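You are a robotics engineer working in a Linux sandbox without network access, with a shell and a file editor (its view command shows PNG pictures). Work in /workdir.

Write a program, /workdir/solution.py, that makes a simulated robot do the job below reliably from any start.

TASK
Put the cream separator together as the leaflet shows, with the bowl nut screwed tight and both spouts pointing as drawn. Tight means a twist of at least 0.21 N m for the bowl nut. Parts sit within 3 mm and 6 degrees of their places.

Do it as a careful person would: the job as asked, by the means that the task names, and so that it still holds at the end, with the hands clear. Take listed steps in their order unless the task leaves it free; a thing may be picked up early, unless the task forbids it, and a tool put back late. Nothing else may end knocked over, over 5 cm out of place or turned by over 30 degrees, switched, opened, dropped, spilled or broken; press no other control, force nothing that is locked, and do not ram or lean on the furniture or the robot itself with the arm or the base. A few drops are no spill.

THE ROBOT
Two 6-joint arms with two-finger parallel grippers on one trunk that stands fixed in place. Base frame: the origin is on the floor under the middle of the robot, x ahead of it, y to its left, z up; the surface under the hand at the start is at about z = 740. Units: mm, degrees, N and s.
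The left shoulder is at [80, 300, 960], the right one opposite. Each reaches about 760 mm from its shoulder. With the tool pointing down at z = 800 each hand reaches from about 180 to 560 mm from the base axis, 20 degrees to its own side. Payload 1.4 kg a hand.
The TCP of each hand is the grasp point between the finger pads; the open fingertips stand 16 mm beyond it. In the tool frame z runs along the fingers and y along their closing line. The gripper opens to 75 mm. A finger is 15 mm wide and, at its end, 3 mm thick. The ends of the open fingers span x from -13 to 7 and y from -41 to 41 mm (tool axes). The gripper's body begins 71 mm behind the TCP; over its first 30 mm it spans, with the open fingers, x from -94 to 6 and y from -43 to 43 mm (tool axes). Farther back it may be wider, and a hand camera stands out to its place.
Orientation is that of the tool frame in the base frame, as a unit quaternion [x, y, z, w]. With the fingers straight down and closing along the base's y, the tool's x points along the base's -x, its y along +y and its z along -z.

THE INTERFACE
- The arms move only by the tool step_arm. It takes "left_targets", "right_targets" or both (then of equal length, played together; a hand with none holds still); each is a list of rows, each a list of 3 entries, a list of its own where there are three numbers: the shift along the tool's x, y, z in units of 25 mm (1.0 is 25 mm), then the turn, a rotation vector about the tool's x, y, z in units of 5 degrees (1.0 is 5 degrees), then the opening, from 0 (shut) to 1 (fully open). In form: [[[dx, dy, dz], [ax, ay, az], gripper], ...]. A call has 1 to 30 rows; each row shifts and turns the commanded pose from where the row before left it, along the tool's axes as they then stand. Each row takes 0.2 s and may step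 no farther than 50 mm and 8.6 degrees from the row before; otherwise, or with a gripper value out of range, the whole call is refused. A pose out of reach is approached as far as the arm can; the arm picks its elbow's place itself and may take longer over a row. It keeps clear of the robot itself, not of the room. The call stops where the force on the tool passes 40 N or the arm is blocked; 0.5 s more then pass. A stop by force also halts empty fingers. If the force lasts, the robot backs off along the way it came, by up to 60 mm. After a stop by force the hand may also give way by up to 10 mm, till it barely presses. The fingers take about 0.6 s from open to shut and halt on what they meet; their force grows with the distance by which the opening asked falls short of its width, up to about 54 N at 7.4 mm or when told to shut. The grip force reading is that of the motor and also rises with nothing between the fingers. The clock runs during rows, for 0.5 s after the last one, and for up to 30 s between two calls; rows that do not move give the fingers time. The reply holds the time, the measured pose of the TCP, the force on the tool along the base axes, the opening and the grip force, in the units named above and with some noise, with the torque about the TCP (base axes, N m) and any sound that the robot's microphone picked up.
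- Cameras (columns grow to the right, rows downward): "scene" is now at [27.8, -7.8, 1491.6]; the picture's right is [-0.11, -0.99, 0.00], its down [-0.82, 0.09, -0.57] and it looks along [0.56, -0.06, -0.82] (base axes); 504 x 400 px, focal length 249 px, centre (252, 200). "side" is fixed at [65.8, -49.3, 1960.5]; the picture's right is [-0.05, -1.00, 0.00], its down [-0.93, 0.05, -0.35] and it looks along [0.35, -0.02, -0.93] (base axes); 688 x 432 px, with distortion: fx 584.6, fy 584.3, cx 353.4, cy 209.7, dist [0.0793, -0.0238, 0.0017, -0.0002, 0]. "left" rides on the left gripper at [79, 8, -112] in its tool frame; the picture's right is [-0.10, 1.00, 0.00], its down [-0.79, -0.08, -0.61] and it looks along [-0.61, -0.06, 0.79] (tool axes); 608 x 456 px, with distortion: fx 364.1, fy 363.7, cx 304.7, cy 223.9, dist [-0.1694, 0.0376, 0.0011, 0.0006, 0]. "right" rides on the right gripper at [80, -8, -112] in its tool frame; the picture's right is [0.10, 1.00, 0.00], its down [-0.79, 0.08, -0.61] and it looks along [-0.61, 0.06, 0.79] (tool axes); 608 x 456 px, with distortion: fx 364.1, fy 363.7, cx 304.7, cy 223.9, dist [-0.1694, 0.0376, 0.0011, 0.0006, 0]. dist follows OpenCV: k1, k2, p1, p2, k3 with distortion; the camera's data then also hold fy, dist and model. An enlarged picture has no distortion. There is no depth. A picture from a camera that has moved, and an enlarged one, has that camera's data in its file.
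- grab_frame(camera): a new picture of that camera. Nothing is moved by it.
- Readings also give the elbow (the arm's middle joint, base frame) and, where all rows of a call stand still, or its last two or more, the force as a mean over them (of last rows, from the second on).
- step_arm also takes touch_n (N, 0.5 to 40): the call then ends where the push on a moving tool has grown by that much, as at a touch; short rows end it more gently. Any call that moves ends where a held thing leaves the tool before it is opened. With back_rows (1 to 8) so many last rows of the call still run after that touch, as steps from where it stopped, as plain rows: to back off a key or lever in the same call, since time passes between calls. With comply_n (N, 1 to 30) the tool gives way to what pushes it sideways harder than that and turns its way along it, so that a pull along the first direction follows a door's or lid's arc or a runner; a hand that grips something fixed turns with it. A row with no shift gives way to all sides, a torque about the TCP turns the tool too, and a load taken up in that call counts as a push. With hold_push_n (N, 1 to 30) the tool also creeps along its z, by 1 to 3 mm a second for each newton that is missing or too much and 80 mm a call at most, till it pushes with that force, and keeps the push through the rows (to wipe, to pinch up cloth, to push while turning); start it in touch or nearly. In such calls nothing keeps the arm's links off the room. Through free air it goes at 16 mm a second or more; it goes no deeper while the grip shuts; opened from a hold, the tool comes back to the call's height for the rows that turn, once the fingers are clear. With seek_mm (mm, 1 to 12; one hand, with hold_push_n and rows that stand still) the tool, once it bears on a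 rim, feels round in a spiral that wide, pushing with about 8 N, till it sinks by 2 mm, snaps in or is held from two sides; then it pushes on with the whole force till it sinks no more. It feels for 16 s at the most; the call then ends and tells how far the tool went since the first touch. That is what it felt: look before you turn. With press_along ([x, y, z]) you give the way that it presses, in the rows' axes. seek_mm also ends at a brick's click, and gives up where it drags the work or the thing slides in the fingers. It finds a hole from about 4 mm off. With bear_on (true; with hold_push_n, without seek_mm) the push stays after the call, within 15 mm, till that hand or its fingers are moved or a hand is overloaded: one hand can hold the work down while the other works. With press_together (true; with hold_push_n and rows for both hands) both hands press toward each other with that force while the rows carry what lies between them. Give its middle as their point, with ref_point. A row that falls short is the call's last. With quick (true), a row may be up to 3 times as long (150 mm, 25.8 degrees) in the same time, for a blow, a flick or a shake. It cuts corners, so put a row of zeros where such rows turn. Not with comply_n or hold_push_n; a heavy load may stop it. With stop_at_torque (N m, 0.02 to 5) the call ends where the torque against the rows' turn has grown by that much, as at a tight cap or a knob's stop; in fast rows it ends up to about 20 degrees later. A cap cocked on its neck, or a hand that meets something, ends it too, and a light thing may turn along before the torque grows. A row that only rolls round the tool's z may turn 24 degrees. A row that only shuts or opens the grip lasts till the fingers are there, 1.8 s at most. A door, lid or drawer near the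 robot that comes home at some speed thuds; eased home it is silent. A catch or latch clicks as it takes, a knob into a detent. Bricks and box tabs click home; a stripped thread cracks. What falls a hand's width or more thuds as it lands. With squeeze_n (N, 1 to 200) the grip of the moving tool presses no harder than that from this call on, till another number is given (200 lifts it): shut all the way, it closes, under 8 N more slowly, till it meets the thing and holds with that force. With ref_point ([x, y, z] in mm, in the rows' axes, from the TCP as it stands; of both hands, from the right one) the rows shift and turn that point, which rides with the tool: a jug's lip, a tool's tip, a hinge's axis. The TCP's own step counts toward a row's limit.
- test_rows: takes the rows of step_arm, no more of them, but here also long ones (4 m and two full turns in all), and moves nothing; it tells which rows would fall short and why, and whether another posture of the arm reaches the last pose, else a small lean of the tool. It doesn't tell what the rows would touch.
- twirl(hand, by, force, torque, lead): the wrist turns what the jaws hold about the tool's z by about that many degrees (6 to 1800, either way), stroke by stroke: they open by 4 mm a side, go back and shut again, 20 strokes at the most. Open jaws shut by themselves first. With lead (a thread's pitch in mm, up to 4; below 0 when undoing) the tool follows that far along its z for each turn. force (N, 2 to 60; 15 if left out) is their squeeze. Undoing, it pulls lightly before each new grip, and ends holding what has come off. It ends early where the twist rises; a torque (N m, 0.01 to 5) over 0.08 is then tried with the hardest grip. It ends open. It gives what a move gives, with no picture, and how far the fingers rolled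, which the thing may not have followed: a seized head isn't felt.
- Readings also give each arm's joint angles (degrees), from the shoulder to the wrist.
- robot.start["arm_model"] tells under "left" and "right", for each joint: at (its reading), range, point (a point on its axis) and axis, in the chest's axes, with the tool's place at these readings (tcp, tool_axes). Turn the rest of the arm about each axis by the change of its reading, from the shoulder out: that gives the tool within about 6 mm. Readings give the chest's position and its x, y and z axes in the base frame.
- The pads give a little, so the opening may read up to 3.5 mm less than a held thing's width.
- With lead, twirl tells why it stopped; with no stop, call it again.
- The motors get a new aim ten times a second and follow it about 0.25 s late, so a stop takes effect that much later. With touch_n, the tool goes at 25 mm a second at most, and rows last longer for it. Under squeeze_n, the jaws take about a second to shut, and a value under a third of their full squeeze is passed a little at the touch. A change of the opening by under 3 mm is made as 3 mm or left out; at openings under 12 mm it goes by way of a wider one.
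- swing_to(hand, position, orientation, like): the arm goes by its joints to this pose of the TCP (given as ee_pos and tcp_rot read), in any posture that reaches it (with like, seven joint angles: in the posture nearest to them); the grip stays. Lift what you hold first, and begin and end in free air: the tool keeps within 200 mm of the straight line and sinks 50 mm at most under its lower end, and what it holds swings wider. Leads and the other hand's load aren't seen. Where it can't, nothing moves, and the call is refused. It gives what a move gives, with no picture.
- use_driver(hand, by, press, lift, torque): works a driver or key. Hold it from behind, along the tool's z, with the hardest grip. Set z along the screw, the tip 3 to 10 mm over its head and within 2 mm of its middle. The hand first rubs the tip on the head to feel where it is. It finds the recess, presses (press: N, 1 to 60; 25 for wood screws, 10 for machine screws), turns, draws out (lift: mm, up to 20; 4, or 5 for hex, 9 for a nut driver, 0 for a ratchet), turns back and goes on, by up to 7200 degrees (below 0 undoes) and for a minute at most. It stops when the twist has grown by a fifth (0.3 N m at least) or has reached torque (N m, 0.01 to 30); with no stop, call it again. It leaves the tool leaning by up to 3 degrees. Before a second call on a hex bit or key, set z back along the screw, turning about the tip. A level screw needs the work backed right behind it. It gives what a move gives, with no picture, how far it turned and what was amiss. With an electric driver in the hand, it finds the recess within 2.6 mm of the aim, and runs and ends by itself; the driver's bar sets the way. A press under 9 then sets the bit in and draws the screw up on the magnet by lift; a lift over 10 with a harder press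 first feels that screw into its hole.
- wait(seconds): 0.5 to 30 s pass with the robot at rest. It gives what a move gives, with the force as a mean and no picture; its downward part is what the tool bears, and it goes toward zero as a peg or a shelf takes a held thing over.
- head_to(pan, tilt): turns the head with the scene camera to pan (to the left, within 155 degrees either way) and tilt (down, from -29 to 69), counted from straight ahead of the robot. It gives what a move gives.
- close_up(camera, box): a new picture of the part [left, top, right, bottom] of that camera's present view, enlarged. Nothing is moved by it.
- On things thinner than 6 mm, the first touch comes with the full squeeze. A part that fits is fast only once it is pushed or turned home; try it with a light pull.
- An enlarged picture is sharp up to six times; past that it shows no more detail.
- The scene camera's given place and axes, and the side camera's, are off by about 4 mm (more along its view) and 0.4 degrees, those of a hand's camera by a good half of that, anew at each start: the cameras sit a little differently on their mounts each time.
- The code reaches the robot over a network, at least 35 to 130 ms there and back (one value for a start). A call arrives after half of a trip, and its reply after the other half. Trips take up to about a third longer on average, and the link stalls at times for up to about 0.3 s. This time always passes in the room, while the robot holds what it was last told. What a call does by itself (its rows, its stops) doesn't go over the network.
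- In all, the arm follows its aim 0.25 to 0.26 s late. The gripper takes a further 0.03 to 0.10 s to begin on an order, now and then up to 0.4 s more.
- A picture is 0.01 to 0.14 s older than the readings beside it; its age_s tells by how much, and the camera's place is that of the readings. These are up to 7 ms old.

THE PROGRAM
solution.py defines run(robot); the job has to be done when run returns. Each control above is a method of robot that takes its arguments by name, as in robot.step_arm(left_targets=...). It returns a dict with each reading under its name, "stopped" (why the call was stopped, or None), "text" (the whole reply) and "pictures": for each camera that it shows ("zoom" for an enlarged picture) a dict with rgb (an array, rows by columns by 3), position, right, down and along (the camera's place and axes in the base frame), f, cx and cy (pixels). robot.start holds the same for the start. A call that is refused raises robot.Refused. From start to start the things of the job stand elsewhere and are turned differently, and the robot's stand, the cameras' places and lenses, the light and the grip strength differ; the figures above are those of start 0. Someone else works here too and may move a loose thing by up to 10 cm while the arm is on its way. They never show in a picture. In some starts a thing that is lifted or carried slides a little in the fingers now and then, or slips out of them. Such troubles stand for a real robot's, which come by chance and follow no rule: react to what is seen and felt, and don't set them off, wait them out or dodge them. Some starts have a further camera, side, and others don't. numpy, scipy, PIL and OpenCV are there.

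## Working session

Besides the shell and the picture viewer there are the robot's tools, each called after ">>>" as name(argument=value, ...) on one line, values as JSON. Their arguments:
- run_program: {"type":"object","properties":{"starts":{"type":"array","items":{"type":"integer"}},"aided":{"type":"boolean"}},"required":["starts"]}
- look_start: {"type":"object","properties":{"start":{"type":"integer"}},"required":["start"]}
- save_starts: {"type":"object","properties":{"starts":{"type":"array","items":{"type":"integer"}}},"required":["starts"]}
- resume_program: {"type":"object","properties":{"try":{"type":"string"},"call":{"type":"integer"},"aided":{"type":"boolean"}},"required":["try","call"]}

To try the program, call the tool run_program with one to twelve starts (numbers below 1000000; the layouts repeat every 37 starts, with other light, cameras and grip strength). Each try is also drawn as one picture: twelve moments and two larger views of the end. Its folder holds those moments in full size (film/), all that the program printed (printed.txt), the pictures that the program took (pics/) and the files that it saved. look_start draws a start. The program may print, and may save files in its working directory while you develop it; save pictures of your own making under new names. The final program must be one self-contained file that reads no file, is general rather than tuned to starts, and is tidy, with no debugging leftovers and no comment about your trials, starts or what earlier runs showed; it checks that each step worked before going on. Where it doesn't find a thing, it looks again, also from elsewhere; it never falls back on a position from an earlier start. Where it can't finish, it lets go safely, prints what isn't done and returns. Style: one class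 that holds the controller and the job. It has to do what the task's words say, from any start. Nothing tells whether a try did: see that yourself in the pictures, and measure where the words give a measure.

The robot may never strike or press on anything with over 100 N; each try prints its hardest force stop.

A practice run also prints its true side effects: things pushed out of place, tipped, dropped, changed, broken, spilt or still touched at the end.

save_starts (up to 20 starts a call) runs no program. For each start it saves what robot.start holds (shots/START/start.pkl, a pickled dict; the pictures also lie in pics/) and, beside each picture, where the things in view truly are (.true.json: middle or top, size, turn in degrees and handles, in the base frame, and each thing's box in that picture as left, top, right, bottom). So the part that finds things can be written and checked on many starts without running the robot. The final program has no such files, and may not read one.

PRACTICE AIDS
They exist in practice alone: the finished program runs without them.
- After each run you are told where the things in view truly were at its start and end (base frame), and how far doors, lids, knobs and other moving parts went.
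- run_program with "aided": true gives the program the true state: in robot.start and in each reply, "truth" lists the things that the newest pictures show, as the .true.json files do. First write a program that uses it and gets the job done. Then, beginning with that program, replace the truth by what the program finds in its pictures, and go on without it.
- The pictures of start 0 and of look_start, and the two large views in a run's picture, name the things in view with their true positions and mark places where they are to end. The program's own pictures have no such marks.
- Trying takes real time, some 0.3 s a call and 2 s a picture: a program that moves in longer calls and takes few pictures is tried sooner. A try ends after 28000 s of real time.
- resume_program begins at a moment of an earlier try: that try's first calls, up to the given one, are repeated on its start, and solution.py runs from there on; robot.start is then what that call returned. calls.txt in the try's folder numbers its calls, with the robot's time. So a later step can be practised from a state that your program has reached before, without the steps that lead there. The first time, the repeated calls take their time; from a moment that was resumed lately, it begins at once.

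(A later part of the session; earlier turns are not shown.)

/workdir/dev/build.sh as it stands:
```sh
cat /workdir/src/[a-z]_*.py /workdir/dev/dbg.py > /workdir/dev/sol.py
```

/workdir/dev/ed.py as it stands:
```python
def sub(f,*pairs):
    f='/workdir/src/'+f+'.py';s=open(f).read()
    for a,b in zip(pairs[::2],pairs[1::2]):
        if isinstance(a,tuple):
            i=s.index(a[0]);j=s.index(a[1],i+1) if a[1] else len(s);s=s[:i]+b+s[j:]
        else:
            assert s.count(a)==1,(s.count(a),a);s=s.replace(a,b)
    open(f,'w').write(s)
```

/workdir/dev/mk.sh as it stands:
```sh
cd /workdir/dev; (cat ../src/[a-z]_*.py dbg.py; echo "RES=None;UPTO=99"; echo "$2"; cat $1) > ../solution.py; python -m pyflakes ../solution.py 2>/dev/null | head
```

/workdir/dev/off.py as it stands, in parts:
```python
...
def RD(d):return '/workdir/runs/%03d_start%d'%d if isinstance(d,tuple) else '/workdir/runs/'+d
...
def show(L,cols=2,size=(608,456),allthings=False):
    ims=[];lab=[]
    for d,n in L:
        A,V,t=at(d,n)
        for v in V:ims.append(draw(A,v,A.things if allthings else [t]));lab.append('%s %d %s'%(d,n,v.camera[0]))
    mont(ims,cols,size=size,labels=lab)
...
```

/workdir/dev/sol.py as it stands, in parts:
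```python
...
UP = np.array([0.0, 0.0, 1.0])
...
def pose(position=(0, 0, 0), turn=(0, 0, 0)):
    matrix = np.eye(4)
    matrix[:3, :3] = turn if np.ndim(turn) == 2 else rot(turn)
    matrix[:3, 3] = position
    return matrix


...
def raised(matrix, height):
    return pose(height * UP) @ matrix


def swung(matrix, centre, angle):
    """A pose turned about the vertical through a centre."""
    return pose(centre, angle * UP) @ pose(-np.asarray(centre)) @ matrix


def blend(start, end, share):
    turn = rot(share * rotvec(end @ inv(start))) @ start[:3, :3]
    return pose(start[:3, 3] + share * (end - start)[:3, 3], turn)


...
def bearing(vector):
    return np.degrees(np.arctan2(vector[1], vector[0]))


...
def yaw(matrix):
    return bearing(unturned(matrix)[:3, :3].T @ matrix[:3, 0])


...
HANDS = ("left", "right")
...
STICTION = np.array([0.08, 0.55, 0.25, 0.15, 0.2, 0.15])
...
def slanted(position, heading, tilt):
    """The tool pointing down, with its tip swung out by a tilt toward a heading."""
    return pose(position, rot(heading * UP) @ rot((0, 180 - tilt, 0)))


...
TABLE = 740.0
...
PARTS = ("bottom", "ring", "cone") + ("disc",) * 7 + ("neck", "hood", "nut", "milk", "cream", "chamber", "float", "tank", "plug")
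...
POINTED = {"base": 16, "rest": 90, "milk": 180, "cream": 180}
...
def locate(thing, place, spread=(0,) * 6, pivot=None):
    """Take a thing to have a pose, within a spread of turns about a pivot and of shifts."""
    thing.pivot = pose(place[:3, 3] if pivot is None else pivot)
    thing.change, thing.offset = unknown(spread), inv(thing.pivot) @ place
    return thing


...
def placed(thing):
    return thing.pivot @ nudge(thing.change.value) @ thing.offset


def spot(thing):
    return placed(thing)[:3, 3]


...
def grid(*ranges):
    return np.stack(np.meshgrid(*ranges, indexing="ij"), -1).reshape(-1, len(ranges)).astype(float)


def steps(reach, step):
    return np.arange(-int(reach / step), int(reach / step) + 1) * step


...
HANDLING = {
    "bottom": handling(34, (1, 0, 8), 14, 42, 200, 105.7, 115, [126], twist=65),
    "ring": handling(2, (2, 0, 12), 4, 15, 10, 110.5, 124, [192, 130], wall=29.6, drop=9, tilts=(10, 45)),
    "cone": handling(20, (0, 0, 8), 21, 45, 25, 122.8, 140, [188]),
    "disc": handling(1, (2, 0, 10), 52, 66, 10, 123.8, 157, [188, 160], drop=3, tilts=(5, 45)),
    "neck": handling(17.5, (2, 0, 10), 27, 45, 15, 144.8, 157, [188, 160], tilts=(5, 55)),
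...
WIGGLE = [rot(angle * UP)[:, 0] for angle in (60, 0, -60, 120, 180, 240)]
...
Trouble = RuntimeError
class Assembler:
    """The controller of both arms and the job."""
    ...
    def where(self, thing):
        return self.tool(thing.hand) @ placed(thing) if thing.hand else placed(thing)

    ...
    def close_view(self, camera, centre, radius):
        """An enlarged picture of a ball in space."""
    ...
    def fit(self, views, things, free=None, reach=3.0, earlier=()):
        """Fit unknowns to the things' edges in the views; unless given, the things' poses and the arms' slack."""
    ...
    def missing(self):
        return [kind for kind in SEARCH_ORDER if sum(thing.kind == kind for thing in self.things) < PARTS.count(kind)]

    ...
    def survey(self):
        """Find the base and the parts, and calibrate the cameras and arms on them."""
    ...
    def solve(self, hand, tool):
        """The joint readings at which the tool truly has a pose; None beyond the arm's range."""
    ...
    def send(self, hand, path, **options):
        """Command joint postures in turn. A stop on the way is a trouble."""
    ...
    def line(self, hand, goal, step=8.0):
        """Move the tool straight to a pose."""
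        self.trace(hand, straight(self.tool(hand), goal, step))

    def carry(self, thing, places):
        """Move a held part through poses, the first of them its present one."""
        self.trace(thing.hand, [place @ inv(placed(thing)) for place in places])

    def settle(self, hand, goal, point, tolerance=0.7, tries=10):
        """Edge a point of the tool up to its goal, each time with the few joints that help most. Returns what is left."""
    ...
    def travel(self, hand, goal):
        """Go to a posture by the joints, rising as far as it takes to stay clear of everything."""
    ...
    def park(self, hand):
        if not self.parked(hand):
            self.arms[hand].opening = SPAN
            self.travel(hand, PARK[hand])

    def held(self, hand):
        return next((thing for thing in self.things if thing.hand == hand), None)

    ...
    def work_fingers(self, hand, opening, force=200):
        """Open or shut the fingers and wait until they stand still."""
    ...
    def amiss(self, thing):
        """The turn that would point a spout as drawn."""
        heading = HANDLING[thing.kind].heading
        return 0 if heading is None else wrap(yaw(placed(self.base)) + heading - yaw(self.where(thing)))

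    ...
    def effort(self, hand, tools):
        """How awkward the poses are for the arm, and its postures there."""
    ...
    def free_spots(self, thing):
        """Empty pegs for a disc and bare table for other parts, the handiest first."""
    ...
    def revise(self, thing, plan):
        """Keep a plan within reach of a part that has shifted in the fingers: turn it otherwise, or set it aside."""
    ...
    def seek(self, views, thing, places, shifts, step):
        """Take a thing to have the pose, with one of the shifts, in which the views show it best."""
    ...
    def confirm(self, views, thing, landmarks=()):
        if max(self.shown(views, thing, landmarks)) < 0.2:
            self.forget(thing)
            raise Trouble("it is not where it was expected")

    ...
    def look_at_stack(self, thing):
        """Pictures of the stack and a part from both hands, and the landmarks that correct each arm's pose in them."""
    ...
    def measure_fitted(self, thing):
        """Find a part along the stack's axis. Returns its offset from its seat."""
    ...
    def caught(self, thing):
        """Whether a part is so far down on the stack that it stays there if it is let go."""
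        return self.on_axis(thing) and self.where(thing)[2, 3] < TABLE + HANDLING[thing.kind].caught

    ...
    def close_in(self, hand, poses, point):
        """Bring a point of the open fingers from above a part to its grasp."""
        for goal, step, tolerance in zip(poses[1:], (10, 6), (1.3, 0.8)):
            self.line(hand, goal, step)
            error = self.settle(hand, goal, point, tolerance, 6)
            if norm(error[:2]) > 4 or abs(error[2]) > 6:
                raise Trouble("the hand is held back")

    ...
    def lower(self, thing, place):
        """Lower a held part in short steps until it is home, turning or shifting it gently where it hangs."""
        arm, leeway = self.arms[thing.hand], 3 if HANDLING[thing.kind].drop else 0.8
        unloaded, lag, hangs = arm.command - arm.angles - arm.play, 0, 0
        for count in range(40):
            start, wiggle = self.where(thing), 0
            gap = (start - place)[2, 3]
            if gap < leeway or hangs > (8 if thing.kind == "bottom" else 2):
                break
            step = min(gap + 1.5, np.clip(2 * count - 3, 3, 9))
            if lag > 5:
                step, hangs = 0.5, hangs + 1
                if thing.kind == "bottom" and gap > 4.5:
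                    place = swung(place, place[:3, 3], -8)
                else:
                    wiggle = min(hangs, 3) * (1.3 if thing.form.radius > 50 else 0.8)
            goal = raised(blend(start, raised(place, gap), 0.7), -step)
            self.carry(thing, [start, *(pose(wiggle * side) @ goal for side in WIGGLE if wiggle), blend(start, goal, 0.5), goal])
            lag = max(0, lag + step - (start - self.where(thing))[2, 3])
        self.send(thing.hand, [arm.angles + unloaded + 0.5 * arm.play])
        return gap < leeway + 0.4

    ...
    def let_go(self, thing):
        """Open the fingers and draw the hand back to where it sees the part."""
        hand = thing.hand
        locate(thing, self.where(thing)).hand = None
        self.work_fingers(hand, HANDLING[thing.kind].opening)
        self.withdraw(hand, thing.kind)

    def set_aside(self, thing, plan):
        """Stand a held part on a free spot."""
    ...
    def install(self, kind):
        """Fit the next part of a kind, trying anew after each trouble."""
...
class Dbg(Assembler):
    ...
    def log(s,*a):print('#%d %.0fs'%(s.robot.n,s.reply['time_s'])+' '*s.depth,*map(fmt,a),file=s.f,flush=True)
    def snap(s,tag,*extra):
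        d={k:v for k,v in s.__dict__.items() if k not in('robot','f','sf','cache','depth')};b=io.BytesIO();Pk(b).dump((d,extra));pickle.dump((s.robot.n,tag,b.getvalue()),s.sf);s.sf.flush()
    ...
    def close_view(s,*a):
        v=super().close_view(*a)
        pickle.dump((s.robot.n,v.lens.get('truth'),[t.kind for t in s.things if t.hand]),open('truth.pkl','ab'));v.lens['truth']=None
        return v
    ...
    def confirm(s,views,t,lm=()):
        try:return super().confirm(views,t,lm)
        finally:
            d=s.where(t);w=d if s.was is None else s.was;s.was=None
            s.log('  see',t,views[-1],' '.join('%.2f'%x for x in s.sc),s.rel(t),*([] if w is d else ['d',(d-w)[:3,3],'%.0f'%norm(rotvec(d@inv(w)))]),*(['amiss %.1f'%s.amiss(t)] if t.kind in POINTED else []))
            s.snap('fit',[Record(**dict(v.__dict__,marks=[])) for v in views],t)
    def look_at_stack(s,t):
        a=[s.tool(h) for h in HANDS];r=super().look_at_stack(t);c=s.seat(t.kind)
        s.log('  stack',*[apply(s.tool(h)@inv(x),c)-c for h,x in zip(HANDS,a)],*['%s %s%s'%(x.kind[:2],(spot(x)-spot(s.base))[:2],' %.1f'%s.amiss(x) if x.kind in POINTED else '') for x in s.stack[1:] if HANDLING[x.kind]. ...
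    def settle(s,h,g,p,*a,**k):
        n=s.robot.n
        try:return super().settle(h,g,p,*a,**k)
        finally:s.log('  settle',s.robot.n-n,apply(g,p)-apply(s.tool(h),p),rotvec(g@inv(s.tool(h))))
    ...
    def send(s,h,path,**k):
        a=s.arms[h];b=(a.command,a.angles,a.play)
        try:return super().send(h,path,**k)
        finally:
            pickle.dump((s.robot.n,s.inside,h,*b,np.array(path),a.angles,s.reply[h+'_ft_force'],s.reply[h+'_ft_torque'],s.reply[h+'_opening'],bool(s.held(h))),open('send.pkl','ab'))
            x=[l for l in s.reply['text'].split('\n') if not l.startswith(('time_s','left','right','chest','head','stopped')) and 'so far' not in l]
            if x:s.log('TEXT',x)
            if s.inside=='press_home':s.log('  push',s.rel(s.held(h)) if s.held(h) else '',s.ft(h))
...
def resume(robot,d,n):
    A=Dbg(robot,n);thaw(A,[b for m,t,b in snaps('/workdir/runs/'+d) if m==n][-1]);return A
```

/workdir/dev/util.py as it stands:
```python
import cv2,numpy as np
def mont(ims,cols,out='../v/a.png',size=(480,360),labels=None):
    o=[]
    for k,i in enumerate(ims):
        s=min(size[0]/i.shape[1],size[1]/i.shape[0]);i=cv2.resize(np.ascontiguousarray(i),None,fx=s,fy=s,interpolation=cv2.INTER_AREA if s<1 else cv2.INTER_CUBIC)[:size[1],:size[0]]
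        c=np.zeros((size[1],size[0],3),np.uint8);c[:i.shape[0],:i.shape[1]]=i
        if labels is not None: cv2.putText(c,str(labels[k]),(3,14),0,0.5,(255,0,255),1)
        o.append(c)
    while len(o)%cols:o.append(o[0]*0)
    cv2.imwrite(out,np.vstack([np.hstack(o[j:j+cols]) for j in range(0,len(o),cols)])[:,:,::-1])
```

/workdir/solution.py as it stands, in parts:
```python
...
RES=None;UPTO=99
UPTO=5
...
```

```bash
cd /workdir/dev; cat > r3.py <<'E'
def run(robot):
    A=Dbg(robot);h='right';arm=A.arms[h];out={}
    A.travel(h,A.solve(h,slanted((430,-330,980),20,30)))
    def rec(tag,path):
        A.send(h,path);out.setdefault(tag,[]).append((A.reply['time_s'],arm.command.copy(),arm.angles.copy()))
    E=np.eye(6)
    d=np.array([.1,0.1,.1,-.1,.1,.1])
    for i in range(50):rec('slow',[arm.command+d])
    for i in range(50):rec('slow',[arm.command-d])
    for i in range(12):
        rec('step',[arm.command+5*d*(1 if i<7 else -1)])
        for k in range(2):rec('step',[arm.command])
    rng=np.random.default_rng(1);c0=arm.command.copy()
    for amp,n,hold in ((0,2,1),(2,6,1),(3.5,8,1),(2,6,2),(3.5,8,2),(5,14,1),(3,14,2)):
        for i in range(16):
            g=c0+rng.uniform(-1.5,1.5,6)
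            rec('dither %s %s %s'%(amp,n,hold),[g]+[g+amp*STICTION*(-1)**k*(1-k/n) for k in range(n) for _ in range(hold)]+[g])
    pickle.dump(out,open('out.pkl','wb'))
E
sh mk.sh r3.py
```

```text
(no output)
```

>>> run_program(starts=[14], aided=true)

```text
start 14: the program ran to its end; ended at 524 s after 249 calls; force stops 0; side effects: none; picture: runs/023_start14/film.png
truly, at the start (base frame, mm): bowl bottom middle [609.0, -213.0, 780.0], turned 137.0 degrees; rubber ring middle [504.0, -339.0, 751.0], turned -70.0 degrees; distributor cone middle [535.0, -546.0, 759.0], turned 34.0 degrees; cone disc middle [327.0, -237.0, 768.0], turned -90.0 degrees; cone disc middle [327.0, -319.0, 768.0], turned -90.0 degrees; cone disc middle [327.0, -401.0, 768.0], turned -90.0 degrees; cone disc middle [327.0, -483.0, 768.0], turned -90.0 degrees; cone disc middle [409.0, -237.0, 768.0], turned -90.0 degrees; cone disc middle [409.0, -319.0, 768.0], turned -90.0 degrees; cone disc middle [409.0, -483.0, 768.0], turned -90.0 degrees; necked disc middle [409.0, -401.0, 773.0], turned -90.0 degrees; bowl hood middle [628.0, -341.0, 769.0], turned -80.0 degrees; milk spout middle [619.0, 124.0, 769.0], turned 22.0 degrees; cream spout middle [341.0, 301.0, 757.0], turned 158.0 degrees; float chamber middle [328.0, 89.0, 761.0], turned -115.0 degrees; float middle [266.0, -92.0, 753.0], turned -46.0 degrees
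truly, at the end (base frame, mm): bowl bottom middle [609.0, -213.0, 780.0], turned 137.0 degrees; rubber ring middle [504.0, -339.0, 751.0], turned -70.0 degrees; distributor cone middle [535.0, -546.0, 759.0], turned 34.0 degrees; cone disc middle [327.0, -237.0, 768.0], turned -90.0 degrees; cone disc middle [327.0, -319.0, 768.0], turned -90.0 degrees; cone disc middle [327.0, -401.0, 768.0], turned -90.0 degrees; cone disc middle [327.0, -483.0, 768.0], turned -90.0 degrees; cone disc middle [409.0, -237.0, 768.0], turned -90.0 degrees; cone disc middle [409.0, -319.0, 768.0], turned -90.0 degrees; cone disc middle [409.0, -483.0, 768.0], turned -90.0 degrees; necked disc middle [409.0, -401.0, 773.0], turned -90.0 degrees; bowl hood middle [628.0, -341.0, 769.0], turned -80.0 degrees; milk spout middle [619.0, 124.0, 769.0], turned 22.0 degrees; cream spout middle [341.0, 301.0, 757.0], turned 158.0 degrees; float chamber middle [328.0, 89.0, 761.0], turned -115.0 degrees; float middle [266.0, -92.0, 753.0], turned -46.0 degrees
```

```bash
cd /workdir/dev; cat > t.py <<'E'
from off import *
o=pickle.load(open(RD((23,14))+'/out.pkl','rb'))
im=np.full((900,1200,3),255,np.uint8)
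for c,tag in enumerate(('slow','step')):
  C=np.array([x[1] for x in o[tag]]);Q=np.array([x[2] for x in o[tag]])
  for j in range(6):
    x=(Q[:,j]-Q[:,j].min())*100+30+600*c;y=75+150*j-((C-Q)[:,j]-(C-Q)[:,j].mean())*70
    P=np.c_[x,y].astype(int);cv2.polylines(im,[P],False,(200,0,0))
    for p in P:cv2.circle(im,tuple(p.tolist()),2,(0,0,0),-1)
cv2.imwrite('/workdir/v/a.png',im)
for t in o:
  R=np.array([x[1]-x[2] for x in o[t]]);print(t,R.mean(0),R.std(0))
E
python t.py
```

```text
slow [-0.18  0.13 -0.45  0.25  0.12  0.16] [0.24 0.55 0.47 0.36 0.3  0.23]
step [-0.07  0.07 -0.1  -0.06  0.11  0.14] [0.22 0.5  0.35 0.24 0.3  0.32]
dither 0 2 1 [-0.09 -0.04 -0.08 -0.02  0.05 -0.01] [0.17 0.58 0.44 0.34 0.32 0.23]
dither 2 6 1 [-0.03 -0.12 -0.28  0.14  0.03  0.  ] [0.13 0.12 0.16 0.16 0.13 0.1 ]
dither 3.5 8 1 [-0.01 -0.05 -0.34  0.21 -0.02  0.  ] [0.1  0.11 0.12 0.14 0.06 0.06]
dither 2 6 2 [-0.04 -0.16 -0.41  0.32 -0.06  0.06] [0.1  0.09 0.11 0.1  0.11 0.09]
dither 3.5 8 2 [-0.01 -0.39 -0.51  0.63 -0.12  0.06] [0.08 0.14 0.17 0.12 0.09 0.07]
dither 5 14 1 [-0.04 -0.27 -0.58  0.62 -0.02  0.08] [0.08 0.09 0.13 0.12 0.12 0.1 ]
dither 3 14 2 [-0.13 -0.27 -0.55  0.64 -0.02  0.12] [0.11 0.11 0.11 0.1  0.09 0.06]
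```

View /workdir/v/a.png

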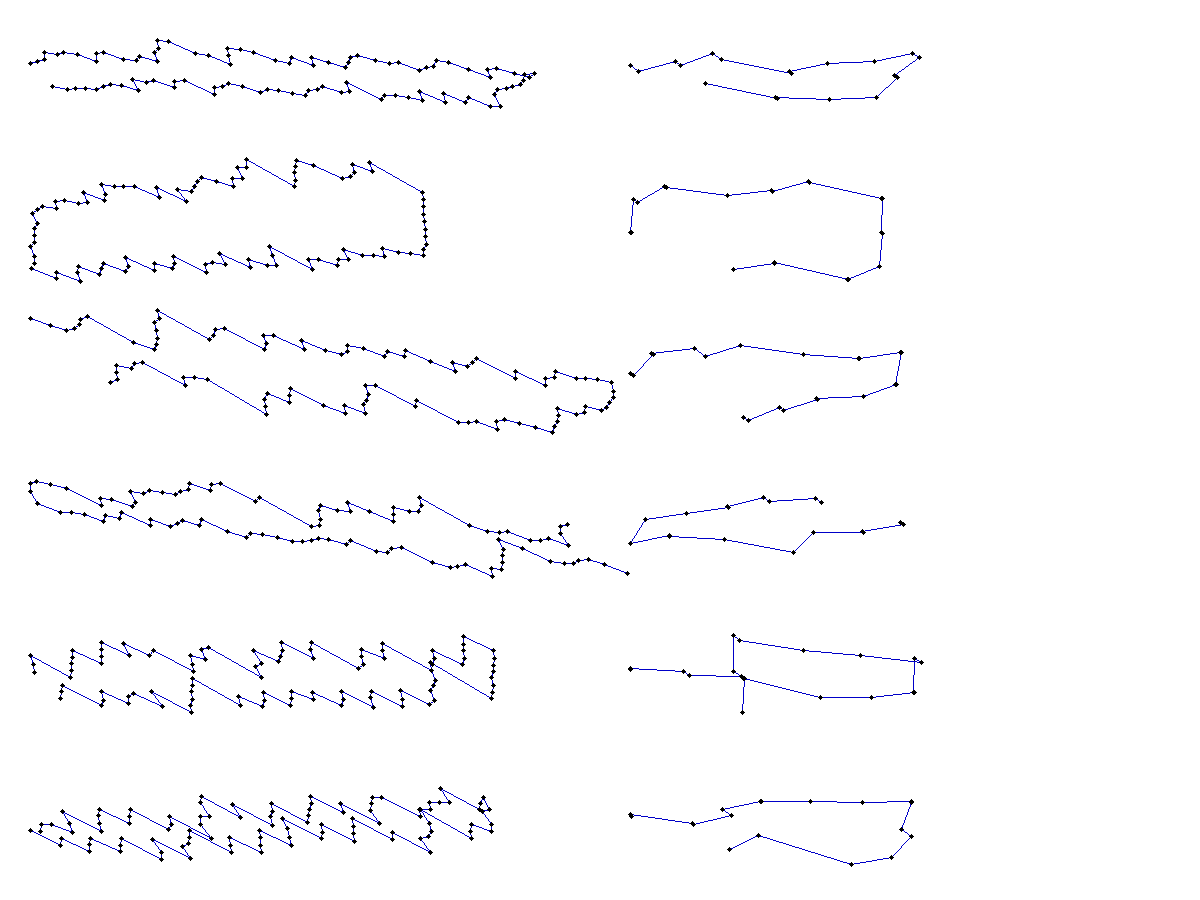

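```bash
cd /workdir/dev; grep "work_f" ../runs/022_start14/log.txt | sed -n 3,9p; cat > t.py <<'E'
from ed import sub
sub('j_job',('        unloaded, lag, hangs =','        self.send(thing.hand, [arm.angles + unloaded'),
'''        unloaded, level, push, hangs = arm.command - arm.angles - arm.play, np.inf, 0, 0
        for count in range(40):
            start, wiggle = self.where(thing), 0
            gap = (start - place)[2, 3]
            if gap < level - 1.5:
                level, push, hangs = gap, 0, 0
            if gap < leeway or hangs > (8 if thing.kind == "bottom" else 2):
                break
            step = min(gap + 1.5, np.clip(2 * count - 3, 3, 9))
            if push > 5.5:
                step, hangs = 0.7, hangs + 1
                if thing.kind == "bottom" and gap > 4.5:
                    place = swung(place, place[:3, 3], -8)
                else:
                    wiggle = min(hangs, 3) * (1.3 if thing.form.radius > 50 else 0.8)
            goal, push = raised(blend(start, raised(place, gap), 0.6), -step), push + step
            self.carry(thing, [start, *(pose(wiggle * side) @ goal for side in WIGGLE if wiggle), goal])
''')
from off import *
show([((22,14),n) for n in (128,140,153,160,79,171,203)],4,(400,300))
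E
python t.py
```

```text
#110 229s   work_fingers right 0 10 -> 4.80
#114 236s   work_fingers right 15 -> 15.00
#135 261s   work_fingers right 0 10 -> 0.00
#136 262s   work_fingers right 15 -> 15.00
#147 281s   work_fingers right 0 10 -> 0.00
#148 282s   work_fingers right 15 -> 15.00
#157 300s   work_fingers right 0 10 -> 3.20
```

View /workdir/v/a.png

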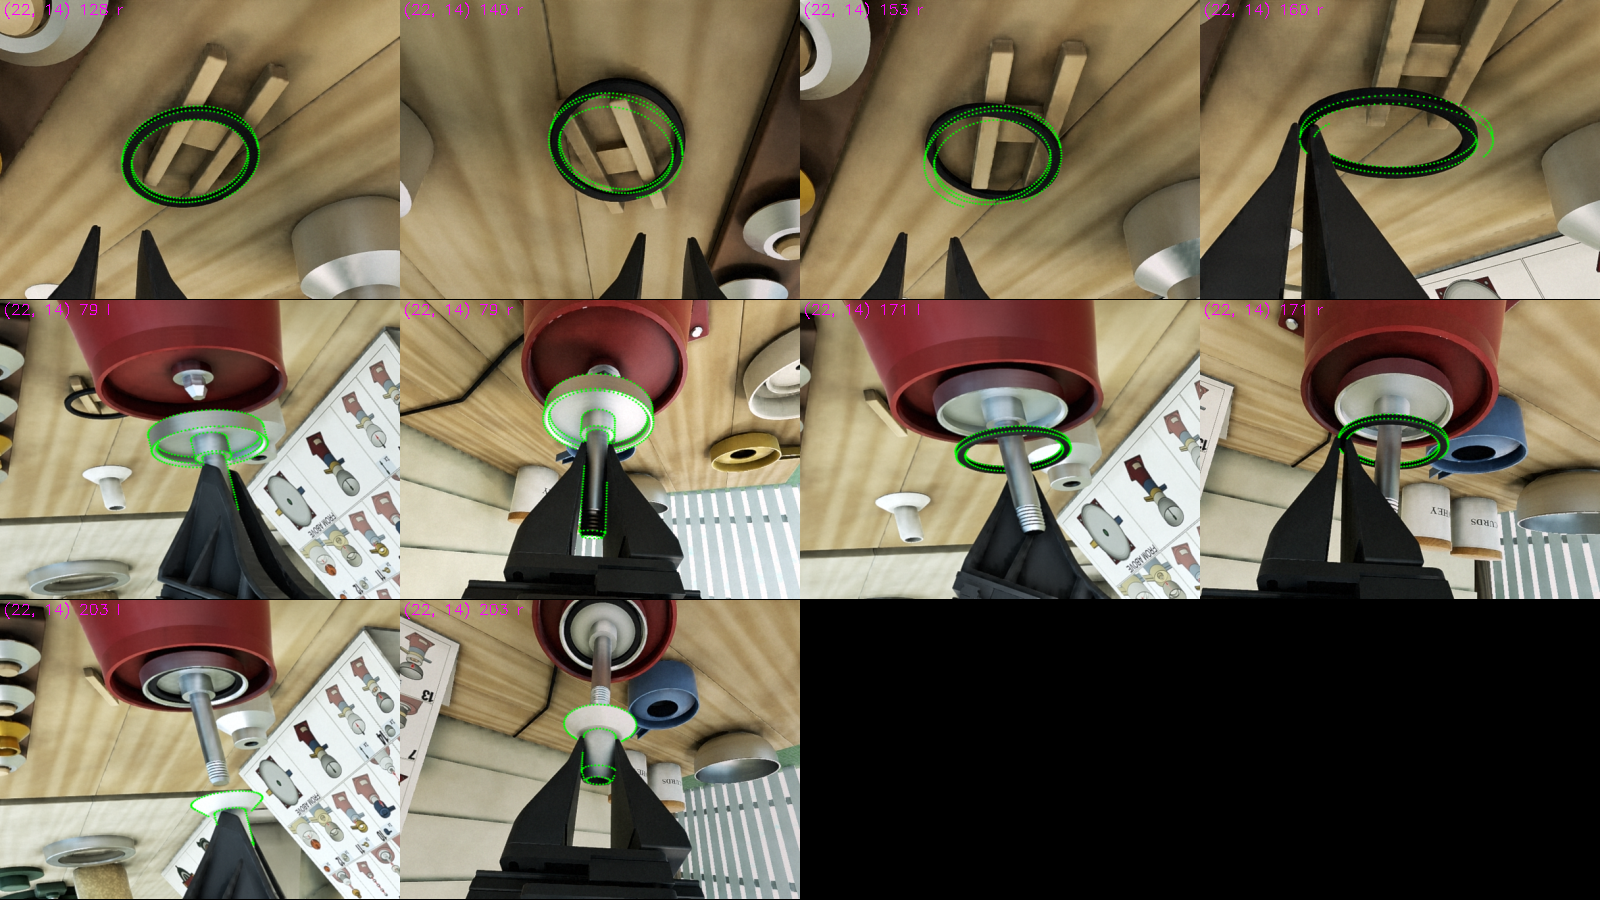

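```bash
cd /workdir/dev; cat > t.py <<'E'
from ed import sub
sub('j_job',
('    def measure_fitted(','    # -------------------------------------------------------------- handling'),
'''    def measure_fitted(self, thing):
        """Find a part along the stack's axis. Returns its offset from its seat."""
        seat, facing, pointed = self.seat(thing.kind), yaw(placed(thing)), thing.kind in POINTED
        locate(thing, pose(np.r_[seat[:2], spot(thing)[2]], facing * UP), (2, 2, 4 * pointed, 1, 1, 3))
        views, landmarks = self.look_at_stack(thing)
        heights = np.arange({"nut": -9, "plug": 0}.get(thing.kind, 4), TABLE + HANDLING[thing.kind].stops[0] - seat[2], 10)
        places = [pose(seat + height * UP, (facing + turn) * UP) for height, turn in product(heights, steps(8 * pointed, 4))]
        self.seek(views, thing, places, grid(steps(3, 1.5), steps(3, 1.5), range(-5, 5)), 1.5)
        self.confirm(views, thing, landmarks)
        return spot(thing) - seat

    def measure_heading(self, spout):
        """Find where a spout in the stack points. Returns the turn that it lacks."""
        views, landmarks = self.look_at_stack(spout)
        self.seek(views, spout, [swung(placed(spout), spot(spout), turn) for turn in steps(30, 1.5)], np.zeros((1, 3)), 2)
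        self.fit(views, landmarks)
        return self.amiss(spout)

''',
'''    # -------------------------------------------------------------- the job
''','''    # -------------------------------------------------------------- the spouts

    def aim(self, spout):
        """Turn a spout in the stack to its heading, by the end of its channel."""
        point = np.array([0, 0, 10])

        def poses(tilt):
            tool = placed(spout) @ slanted((112, 0, spout.form.lines[-1, 1, 2] - 6), 180, tilt)
            return [tool @ pose(-point - back * UP) for back in (70, 25, 0)]

        hand, tilt = min(product(HANDS, range(45, 81, 5)), key=lambda pair: self.effort(pair[0], poses(pair[1]))[0])
        self.arms[hand].opening = 40
        self.travel(hand, self.solve(hand, poses(tilt)[0]))
        turn = self.measure_heading(spout)
        self.close_in(hand, poses(tilt), point)
        self.work_fingers(hand, 0, 15)
        goal = swung(self.tool(hand), spot(spout), turn)
        self.line(hand, goal, 3)
        self.settle(hand, goal, point, 1.2)
        self.work_fingers(hand, 50)
        self.line(hand, goal @ pose(-70 * UP))
        self.park(hand)

    def check_spouts(self):
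        """The parts above may have turned a spout along; turning the lower one takes the upper one with it."""
        for spout in (thing for thing in self.stack[1:] if thing.kind in POINTED):
            for _ in range(4):
                if abs(self.measure_heading(spout)) < 3.5:
                    break
                self.aim(spout)
            else:
                raise Trouble(f"the {spout.kind} spout does not point as drawn")

    # -------------------------------------------------------------- the job
''',
('    def assemble(',None),'''    def clear_hands(self):
        """Set down what a hand still holds, and park both."""
        for hand in HANDS:
            thing = self.held(hand)
            if thing and self.caught(thing):
                self.let_go(thing)
            elif thing:
                plan = Record(spot=self.free_spots(thing)[0], yaw=yaw(self.where(thing)))
                self.revise(thing, plan)
                self.set_aside(thing, plan)
            self.park(hand)

    def assemble(self):
        try:
            self.survey()
            for kind in PARTS:
                self.install(kind)
            self.clear_hands()
            self.check_spouts()
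            print("The separator is put together.")
        except (Trouble, self.robot.Refused) as trouble:
            print(f"Stopped: {trouble}. Not done:", ", ".join(PARTS[len(self.stack[1:]):] + ("the last check of the spouts",)))
            with suppress(Trouble, self.robot.Refused):
                self.clear_hands()


def run(robot):
    Assembler(robot).assemble()
''')
E
python t.py; cat > r2.py <<'E'
def run(robot):
    A=resume(robot,*RES) if RES else Dbg(robot)
    try:
        if not RES:A.survey();A.log('missing',A.missing(),spot(A.base),bearing(placed(A.base)[:,0]))
        for k in PARTS[len(A.stack)-1:UPTO]:
            if k=='disc' and 'FORCES' in globals():HANDLING[k].force=FORCES[(len(A.stack)+int(spot(A.base)[0]*10))%len(FORCES)]
            A.install(k)
        A.clear_hands();A.snap('parked')
        if UPTO>30:A.check_spouts()
        A.close_view('scene',A.seat('plug')+30*UP,40)
    except Exception:A.log(traceback.format_exc())
    A.snap('end');print('fitted',len(A.stack)-1)
E
sh mk.sh r2.py "FORCES=(10,18,30)"
```

```text
(no output)
```

>>> run_program(starts=[3,7,20,21,22,23,25,26], aided=true)

```text
start 3: the program ran to its end; ended at 982 s after 675 calls; force stops 0; side effects: none; picture: runs/024_start3/film.png
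truly, at the start (base frame, mm): bowl bottom middle [646.0, -151.0, 780.0], turned -159.0 degrees; rubber ring middle [501.0, -327.0, 751.0], turned -57.0 degrees; distributor cone middle [585.0, -440.0, 759.0], turned -64.0 degrees; cone disc middle [303.0, -276.0, 768.0], turned -89.0 degrees; cone disc middle [305.0, -358.0, 768.0], turned -89.0 degrees; cone disc middle [307.0, -440.0, 768.0], turned -89.0 degrees; cone disc middle [310.0, -522.0, 768.0], turned -89.0 degrees; cone disc middle [385.0, -274.0, 768.0], turned -89.0 degrees; cone disc middle [387.0, -356.0, 768.0], turned -89.0 degrees; cone disc middle [391.0, -520.0, 768.0], turned -89.0 degrees; necked disc middle [389.0, -438.0, 773.0], turned -89.0 degrees; bowl hood middle [610.0, -287.0, 769.0], turned 143.0 degrees; milk spout middle [564.0, 72.0, 769.0], turned 161.0 degrees; cream spout middle [315.0, 352.0, 757.0], turned 70.0 degrees; float chamber middle [348.0, 65.0, 761.0], turned -95.0 degrees; float middle [344.0, -46.0, 753.0], turned -100.0 degrees
truly, at the end (base frame, mm): bowl bottom middle [500.0, -120.0, 886.0], turned -148.0 degrees; rubber ring middle [501.0, -120.0, 853.0], turned -7.0 degrees; distributor cone middle [501.0, -120.0, 882.0], turned -25.0 degrees; cone disc middle [501.0, -120.0, 887.0], turned -48.0 degrees; cone disc middle [500.0, -120.0, 884.0], turned -36.0 degrees; cone disc middle [501.0, -120.0, 881.0], turned -84.0 degrees; cone disc middle [500.0, -120.0, 878.0], turned -29.0 degrees; cone disc middle [501.0, -119.0, 875.0], turned -63.0 degrees; cone disc middle [500.0, -119.0, 872.0], turned -93.0 degrees; cone disc middle [500.0, -120.0, 869.0], turned -26.0 degrees; necked disc middle [501.0, -120.0, 895.0], turned -49.0 degrees; bowl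 hood middle [516.0, -450.0, 771.0], turned -17.0 degrees; milk spout middle [564.0, 72.0, 769.0], turned 161.0 degrees; cream spout middle [315.0, 352.0, 757.0], turned 70.0 degrees; float chamber middle [348.0, 65.0, 761.0], turned -95.0 degrees; float middle [344.0, -46.0, 753.0], turned -100.0 degrees
fitted 11

start 7: the program ran to its end; ended at 1259 s after 961 calls; force stops 0; side effects: none; picture: runs/024_start7/film.png
truly, at the start (base frame, mm): bowl bottom middle [529.0, -243.0, 780.0], turned -6.0 degrees; rubber ring middle [405.0, -309.0, 751.0], turned -89.0 degrees; distributor cone middle [425.0, -191.0, 759.0], turned -79.0 degrees; cone disc middle [243.0, -234.0, 768.0], turned -90.0 degrees; cone disc middle [244.0, -316.0, 768.0], turned -90.0 degrees; cone disc middle [245.0, -398.0, 768.0], turned -90.0 degrees; cone disc middle [245.0, -480.0, 768.0], turned -90.0 degrees; cone disc middle [325.0, -234.0, 768.0], turned -90.0 degrees; cone disc middle [326.0, -316.0, 768.0], turned -90.0 degrees; cone disc middle [327.0, -480.0, 768.0], turned -90.0 degrees; necked disc middle [327.0, -398.0, 773.0], turned -90.0 degrees; bowl hood middle [520.0, -362.0, 769.0], turned -140.0 degrees; milk spout middle [515.0, 95.0, 769.0], turned -23.0 degrees; cream spout middle [264.0, 386.0, 757.0], turned -89.0 degrees; float chamber middle [318.0, 182.0, 761.0], turned 173.0 degrees; float middle [266.0, -42.0, 753.0], turned 161.0 degrees
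truly, at the end (base frame, mm): bowl bottom middle [400.0, -70.0, 886.0], turned 23.0 degrees; rubber ring middle [400.0, -71.0, 853.0], turned 51.0 degrees; distributor cone middle [400.0, -71.0, 882.0], turned -70.0 degrees; cone disc middle [400.0, -71.0, 887.0], turned -80.0 degrees; cone disc middle [399.0, -71.0, 884.0], turned -60.0 degrees; cone disc middle [399.0, -71.0, 881.0], turned -90.0 degrees; cone disc middle [400.0, -70.0, 878.0], turned -47.0 degrees; cone disc middle [399.0, -71.0, 875.0], turned -72.0 degrees; cone disc middle [400.0, -71.0, 872.0], turned -58.0 degrees; cone disc middle [400.0, -71.0, 869.0], turned -25.0 degrees; necked disc middle [400.0, -71.0, 895.0], turned -59.0 degrees; bowl hood middle [400.0, -71.0, 884.0], turned -109.0 degrees; milk spout middle [398.0, -37.0, 874.0], turned 93.0 degrees; cream spout middle [400.0, -102.0, 914.0], turned -89.0 degrees; float chamber middle [400.0, -68.0, 945.0], turned 141.0 degrees; float middle [401.0, -69.0, 947.0], turned 141.0 degrees
fitted 19

start 20: the program ran to its end; ended at 1380 s after 1062 calls; force stops 0; side effects: none; picture: runs/024_start20/film.png
truly, at the start (base frame, mm): bowl bottom middle [570.0, -360.0, 780.0], turned 107.0 degrees; rubber ring middle [439.0, -351.0, 751.0], turned -100.0 degrees; distributor cone middle [488.0, -500.0, 759.0], turned -5.0 degrees; cone disc middle [262.0, -269.0, 768.0], turned -90.0 degrees; cone disc middle [261.0, -351.0, 768.0], turned -90.0 degrees; cone disc middle [261.0, -433.0, 768.0], turned -90.0 degrees; cone disc middle [261.0, -515.0, 768.0], turned -90.0 degrees; cone disc middle [344.0, -269.0, 768.0], turned -90.0 degrees; cone disc middle [343.0, -351.0, 768.0], turned -90.0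 degrees; cone disc middle [343.0, -515.0, 768.0], turned -90.0 degrees; necked disc middle [343.0, -433.0, 773.0], turned -90.0 degrees; bowl hood middle [462.0, -215.0, 769.0], turned -117.0 degrees; milk spout middle [564.0, 104.0, 769.0], turned -2.0 degrees; cream spout middle [281.0, 353.0, 757.0], turned 88.0 degrees; float chamber middle [294.0, 91.0, 761.0], turned 45.0 degrees; float middle [310.0, -146.0, 753.0], turned 148.0 degrees
truly, at the end (base frame, mm): bowl bottom middle [450.0, -70.0, 886.0], turned 143.0 degrees; rubber ring middle [449.0, -70.0, 853.0], turned -158.0 degrees; distributor cone middle [450.0, -71.0, 882.0], turned 44.0 degrees; cone disc middle [450.0, -70.0, 878.0], turned -71.0 degrees; cone disc middle [450.0, -70.0, 881.0], turned -11.0 degrees; cone disc middle [450.0, -70.0, 884.0], turned 20.0 degrees; cone disc middle [450.0, -71.0, 887.0], turned -19.0 degrees; cone disc middle [450.0, -71.0, 869.0], turned -73.0 degrees; cone disc middle [451.0, -71.0, 872.0], turned -74.0 degrees; cone disc middle [451.0, -71.0, 875.0], turned -46.0 degrees; necked disc middle [450.0, -71.0, 895.0], turned -3.0 degrees; bowl hood middle [450.0, -71.0, 884.0], turned -108.0 degrees; milk spout middle [450.0, -37.0, 874.0], turned 89.0 degrees; cream spout middle [448.0, -104.0, 914.0], turned -90.0 degrees; float chamber middle [447.0, -72.0, 945.0], turned 17.0 degrees; float middle [448.0, -73.0, 947.0], turned 150.0 degrees
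fitted 19

start 21: the program ran to its end; ended at 1274 s after 935 calls; force stops 0; side effects: none; picture: runs/024_start21/film.png
truly, at the start (base frame, mm): bowl bottom middle [452.0, -233.0, 780.0], turned -68.0 degrees; rubber ring middle [486.0, -347.0, 751.0], turned -110.0 degrees; distributor cone middle [472.0, -447.0, 759.0], turned -148.0 degrees; cone disc middle [275.0, -243.0, 768.0], turned -92.0 degrees; cone disc middle [273.0, -325.0, 768.0], turned -92.0 degrees; cone disc middle [270.0, -407.0, 768.0], turned -92.0 degrees; cone disc middle [267.0, -489.0, 768.0], turned -92.0 degrees; cone disc middle [357.0, -246.0, 768.0], turned -92.0 degrees; cone disc middle [355.0, -328.0, 768.0], turned -92.0 degrees; cone disc middle [349.0, -492.0, 768.0], turned -92.0 degrees; necked disc middle [352.0, -410.0, 773.0], turned -92.0 degrees; bowl hood middle [579.0, -265.0, 769.0], turned 90.0 degrees; milk spout middle [591.0, 93.0, 769.0], turned 1.0 degrees; cream spout middle [290.0, 339.0, 757.0], turned -39.0 degrees; float chamber middle [390.0, 126.0, 761.0], turned 79.0 degrees; float middle [574.0, -169.0, 753.0], turned 49.0 degrees
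truly, at the end (base frame, mm): bowl bottom middle [450.0, -70.0, 886.0], turned -36.0 degrees; rubber ring middle [450.0, -71.0, 853.0], turned -141.0 degrees; distributor cone middle [451.0, -70.0, 882.0], turned -114.0 degrees; cone disc middle [450.0, -71.0, 878.0], turned -113.0 degrees; cone disc middle [450.0, -70.0, 881.0], turned -12.0 degrees; cone disc middle [450.0, -69.0, 884.0], turned -117.0 degrees; cone disc middle [450.0, -70.0, 887.0], turned -17.0 degrees; cone disc middle [450.0, -70.0, 869.0], turned -88.0 degrees; cone disc middle [451.0, -70.0, 872.0], turned -98.0 degrees; cone disc middle [451.0, -70.0, 875.0], turned -37.0 degrees; necked disc middle [451.0, -71.0, 895.0], turned -56.0 degrees; bowl hood middle [450.0, -70.0, 884.0], turned 107.0 degrees; milk spout middle [449.0, -38.0, 874.0], turned 90.0 degrees; cream spout middle [448.0, -104.0, 914.0], turned -90.0 degrees; float chamber middle [448.0, -72.0, 945.0], turned 57.0 degrees; float middle [448.0, -72.0, 947.0], turned 39.0 degrees
fitted 19

start 22: the program ran to its end; ended at 1337 s after 1002 calls; force stops 0; side effects: none; picture: runs/024_start22/film.png
truly, at the start (base frame, mm): bowl bottom middle [647.0, -131.0, 780.0], turned -4.0 degrees; rubber ring middle [460.0, -261.0, 751.0], turned -80.0 degrees; distributor cone middle [501.0, -422.0, 759.0], turned 121.0 degrees; cone disc middle [253.0, -221.0, 768.0], turned -90.0 degrees; cone disc middle [253.0, -303.0, 768.0], turned -90.0 degrees; cone disc middle [253.0, -385.0, 768.0], turned -90.0 degrees; cone disc middle [254.0, -467.0, 768.0], turned -90.0 degrees; cone disc middle [335.0, -221.0, 768.0], turned -90.0 degrees; cone disc middle [335.0, -303.0, 768.0], turned -90.0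 degrees; cone disc middle [336.0, -467.0, 768.0], turned -90.0 degrees; necked disc middle [335.0, -385.0, 773.0], turned -90.0 degrees; bowl hood middle [567.0, -300.0, 769.0], turned -34.0 degrees; milk spout middle [559.0, 83.0, 769.0], turned -73.0 degrees; cream spout middle [344.0, 382.0, 757.0], turned -74.0 degrees; float chamber middle [350.0, 146.0, 761.0], turned -115.0 degrees; float middle [299.0, 15.0, 753.0], turned 35.0 degrees
truly, at the end (base frame, mm): bowl bottom middle [450.0, -70.0, 886.0], turned 23.0 degrees; rubber ring middle [449.0, -70.0, 853.0], turned 6.0 degrees; distributor cone middle [450.0, -70.0, 882.0], turned 180.0 degrees; cone disc middle [449.0, -70.0, 881.0], turned -152.0 degrees; cone disc middle [450.0, -70.0, 878.0], turned -51.0 degrees; cone disc middle [450.0, -70.0, 884.0], turned -100.0 degrees; cone disc middle [450.0, -71.0, 887.0], turned 1.0 degrees; cone disc middle [449.0, -70.0, 869.0], turned -92.0 degrees; cone disc middle [450.0, -71.0, 872.0], turned -79.0 degrees; cone disc middle [450.0, -70.0, 875.0], turned -32.0 degrees; necked disc middle [450.0, -70.0, 895.0], turned -54.0 degrees; bowl hood middle [449.0, -71.0, 884.0], turned -17.0 degrees; milk spout middle [450.0, -37.0, 874.0], turned 89.0 degrees; cream spout middle [447.0, -103.0, 914.0], turned -92.0 degrees; float chamber middle [448.0, -70.0, 945.0], turned -138.0 degrees; float middle [449.0, -69.0, 947.0], turned 5.0 degrees
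fitted 19

start 23: the program ran to its end; ended at 1544 s after 1235 calls; force stops 0; side effects: none; picture: runs/024_start23/film.png
truly, at the start (base frame, mm): bowl bottom middle [628.0, -254.0, 780.0], turned -149.0 degrees; rubber ring middle [509.0, -193.0, 751.0], turned -119.0 degrees; distributor cone middle [411.0, -549.0, 759.0], turned 2.0 degrees; cone disc middle [314.0, -198.0, 768.0], turned -87.0 degrees; cone disc middle [318.0, -280.0, 768.0], turned -87.0 degrees; cone disc middle [323.0, -361.0, 768.0], turned -87.0 degrees; cone disc middle [327.0, -443.0, 768.0], turned -87.0 degrees; cone disc middle [396.0, -193.0, 768.0], turned -87.0 degrees; cone disc middle [400.0, -275.0, 768.0], turned -87.0 degrees; cone disc middle [409.0, -439.0, 768.0], turned -87.0 degrees; necked disc middle [405.0, -357.0, 773.0], turned -87.0 degrees; bowl hood middle [689.0, -77.0, 769.0], turned -94.0 degrees; milk spout middle [632.0, 89.0, 769.0], turned -37.0 degrees; cream spout middle [393.0, 362.0, 757.0], turned -108.0 degrees; float chamber middle [320.0, 140.0, 761.0], turned -139.0 degrees; float middle [463.0, 155.0, 753.0], turned -179.0 degrees
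truly, at the end (base frame, mm): bowl bottom middle [500.0, -20.0, 886.0], turned -156.0 degrees; rubber ring middle [500.0, -19.0, 853.0], turned -155.0 degrees; distributor cone middle [501.0, -20.0, 882.0], turned 55.0 degrees; cone disc middle [501.0, -21.0, 887.0], turned -121.0 degrees; cone disc middle [501.0, -20.0, 884.0], turned -26.0 degrees; cone disc middle [501.0, -20.0, 881.0], turned -82.0 degrees; cone disc middle [501.0, -20.0, 878.0], turned -32.0 degrees; cone disc middle [501.0, -20.0, 875.0], turned -82.0 degrees; cone disc middle [501.0, -21.0, 872.0], turned -104.0 degrees; cone disc middle [500.0, -20.0, 869.0], turned -46.0 degrees; necked disc middle [501.0, -19.0, 895.0], turned -35.0 degrees; bowl hood middle [500.0, -20.0, 884.0], turned 151.0 degrees; milk spout middle [501.0, 13.0, 874.0], turned 90.0 degrees; cream spout middle [502.0, -53.0, 914.0], turned -90.0 degrees; float chamber middle [503.0, -20.0, 945.0], turned -162.0 degrees; float middle [504.0, -21.0, 947.0], turned -170.0 degrees
fitted 19

start 25: the program ran to its end; ended at 497 s after 316 calls; force stops 0; side effects: sep bowl is still touched; picture: runs/024_start25/film.png
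truly, at the start (base frame, mm): bowl bottom middle [632.0, -71.0, 780.0], turned -89.0 degrees; rubber ring middle [511.0, -230.0, 751.0], turned -111.0 degrees; distributor cone middle [607.0, -334.0, 759.0], turned -128.0 degrees; cone disc middle [324.0, -152.0, 768.0], turned -91.0 degrees; cone disc middle [324.0, -234.0, 768.0], turned -91.0 degrees; cone disc middle [323.0, -316.0, 768.0], turned -91.0 degrees; cone disc middle [322.0, -398.0, 768.0], turned -91.0 degrees; cone disc middle [406.0, -153.0, 768.0], turned -91.0 degrees; cone disc middle [406.0, -235.0, 768.0], turned -91.0 degrees; cone disc middle [404.0, -399.0, 768.0], turned -91.0 degrees; necked disc middle [405.0, -317.0, 773.0], turned -91.0 degrees; bowl hood middle [626.0, -167.0, 769.0], turned 60.0 degrees; milk spout middle [594.0, 216.0, 769.0], turned 139.0 degrees; cream spout middle [368.0, 415.0, 757.0], turned -90.0 degrees; float chamber middle [374.0, 191.0, 761.0], turned 66.0 degrees; float middle [313.0, -44.0, 753.0], turned -76.0 degrees
truly, at the end (base frame, mm): bowl bottom middle [377.0, -435.0, 821.0], turned -131.0 degrees; rubber ring middle [383.0, -434.0, 792.0], turned 172.0 degrees; distributor cone middle [607.0, -334.0, 759.0], turned -128.0 degrees; cone disc middle [324.0, -152.0, 768.0], turned -91.0 degrees; cone disc middle [324.0, -234.0, 768.0], turned -91.0 degrees; cone disc middle [323.0, -316.0, 768.0], turned -91.0 degrees; cone disc middle [322.0, -398.0, 768.0], turned -91.0 degrees; cone disc middle [406.0, -153.0, 768.0], turned -91.0 degrees; cone disc middle [406.0, -235.0, 768.0], turned -91.0 degrees; cone disc middle [404.0, -399.0, 768.0], turned -91.0 degrees; necked disc middle [405.0, -317.0, 773.0], turned -91.0 degrees; bowl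 hood middle [626.0, -167.0, 769.0], turned 60.0 degrees; milk spout middle [594.0, 216.0, 769.0], turned 139.0 degrees; cream spout middle [368.0, 415.0, 757.0], turned -90.0 degrees; float chamber middle [374.0, 191.0, 761.0], turned 66.0 degrees; float middle [313.0, -44.0, 753.0], turned -76.0 degrees
fitted 1

start 26: the program ran to its end; ended at 1341 s after 1029 calls; force stops 0; side effects: none; picture: runs/024_start26/film.png
truly, at the start (base frame, mm): bowl bottom middle [565.0, -322.0, 780.0], turned -4.0 degrees; rubber ring middle [474.0, -137.0, 751.0], turned -61.0 degrees; distributor cone middle [460.0, -412.0, 759.0], turned -49.0 degrees; cone disc middle [252.0, -170.0, 768.0], turned -85.0 degrees; cone disc middle [259.0, -252.0, 768.0], turned -85.0 degrees; cone disc middle [265.0, -334.0, 768.0], turned -85.0 degrees; cone disc middle [272.0, -415.0, 768.0], turned -85.0 degrees; cone disc middle [334.0, -164.0, 768.0], turned -85.0 degrees; cone disc middle [340.0, -245.0, 768.0], turned -85.0 degrees; cone disc middle [354.0, -409.0, 768.0], turned -85.0 degrees; necked disc middle [347.0, -327.0, 773.0], turned -85.0 degrees; bowl hood middle [692.0, -66.0, 769.0], turned 9.0 degrees; milk spout middle [577.0, 276.0, 769.0], turned -139.0 degrees; cream spout middle [332.0, 401.0, 757.0], turned -54.0 degrees; float chamber middle [281.0, 178.0, 761.0], turned -171.0 degrees; float middle [279.0, 60.0, 753.0], turned -176.0 degrees
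truly, at the end (base frame, mm): bowl bottom middle [450.0, 30.0, 886.0], turned 84.0 degrees; rubber ring middle [450.0, 29.0, 853.0], turned -35.0 degrees; distributor cone middle [450.0, 29.0, 882.0], turned 3.0 degrees; cone disc middle [450.0, 30.0, 884.0], turned -56.0 degrees; cone disc middle [450.0, 29.0, 881.0], turned -138.0 degrees; cone disc middle [450.0, 29.0, 878.0], turned -95.0 degrees; cone disc middle [450.0, 30.0, 875.0], turned -83.0 degrees; cone disc middle [451.0, 29.0, 872.0], turned -86.0 degrees; cone disc middle [450.0, 29.0, 869.0], turned -34.0 degrees; necked disc middle [450.0, 30.0, 895.0], turned -33.0 degrees; bowl hood middle [450.0, 30.0, 884.0], turned 23.0 degrees; milk spout middle [450.0, 63.0, 874.0], turned 91.0 degrees; cream spout middle [451.0, -3.0, 914.0], turned -90.0 degrees; float chamber middle [452.0, 31.0, 945.0], turned 161.0 degrees; float middle [453.0, 31.0, 947.0], turned -157.0 degrees; milk tank middle [453.0, 31.0, 1002.0], turned 44.0 degrees
fitted 19
```

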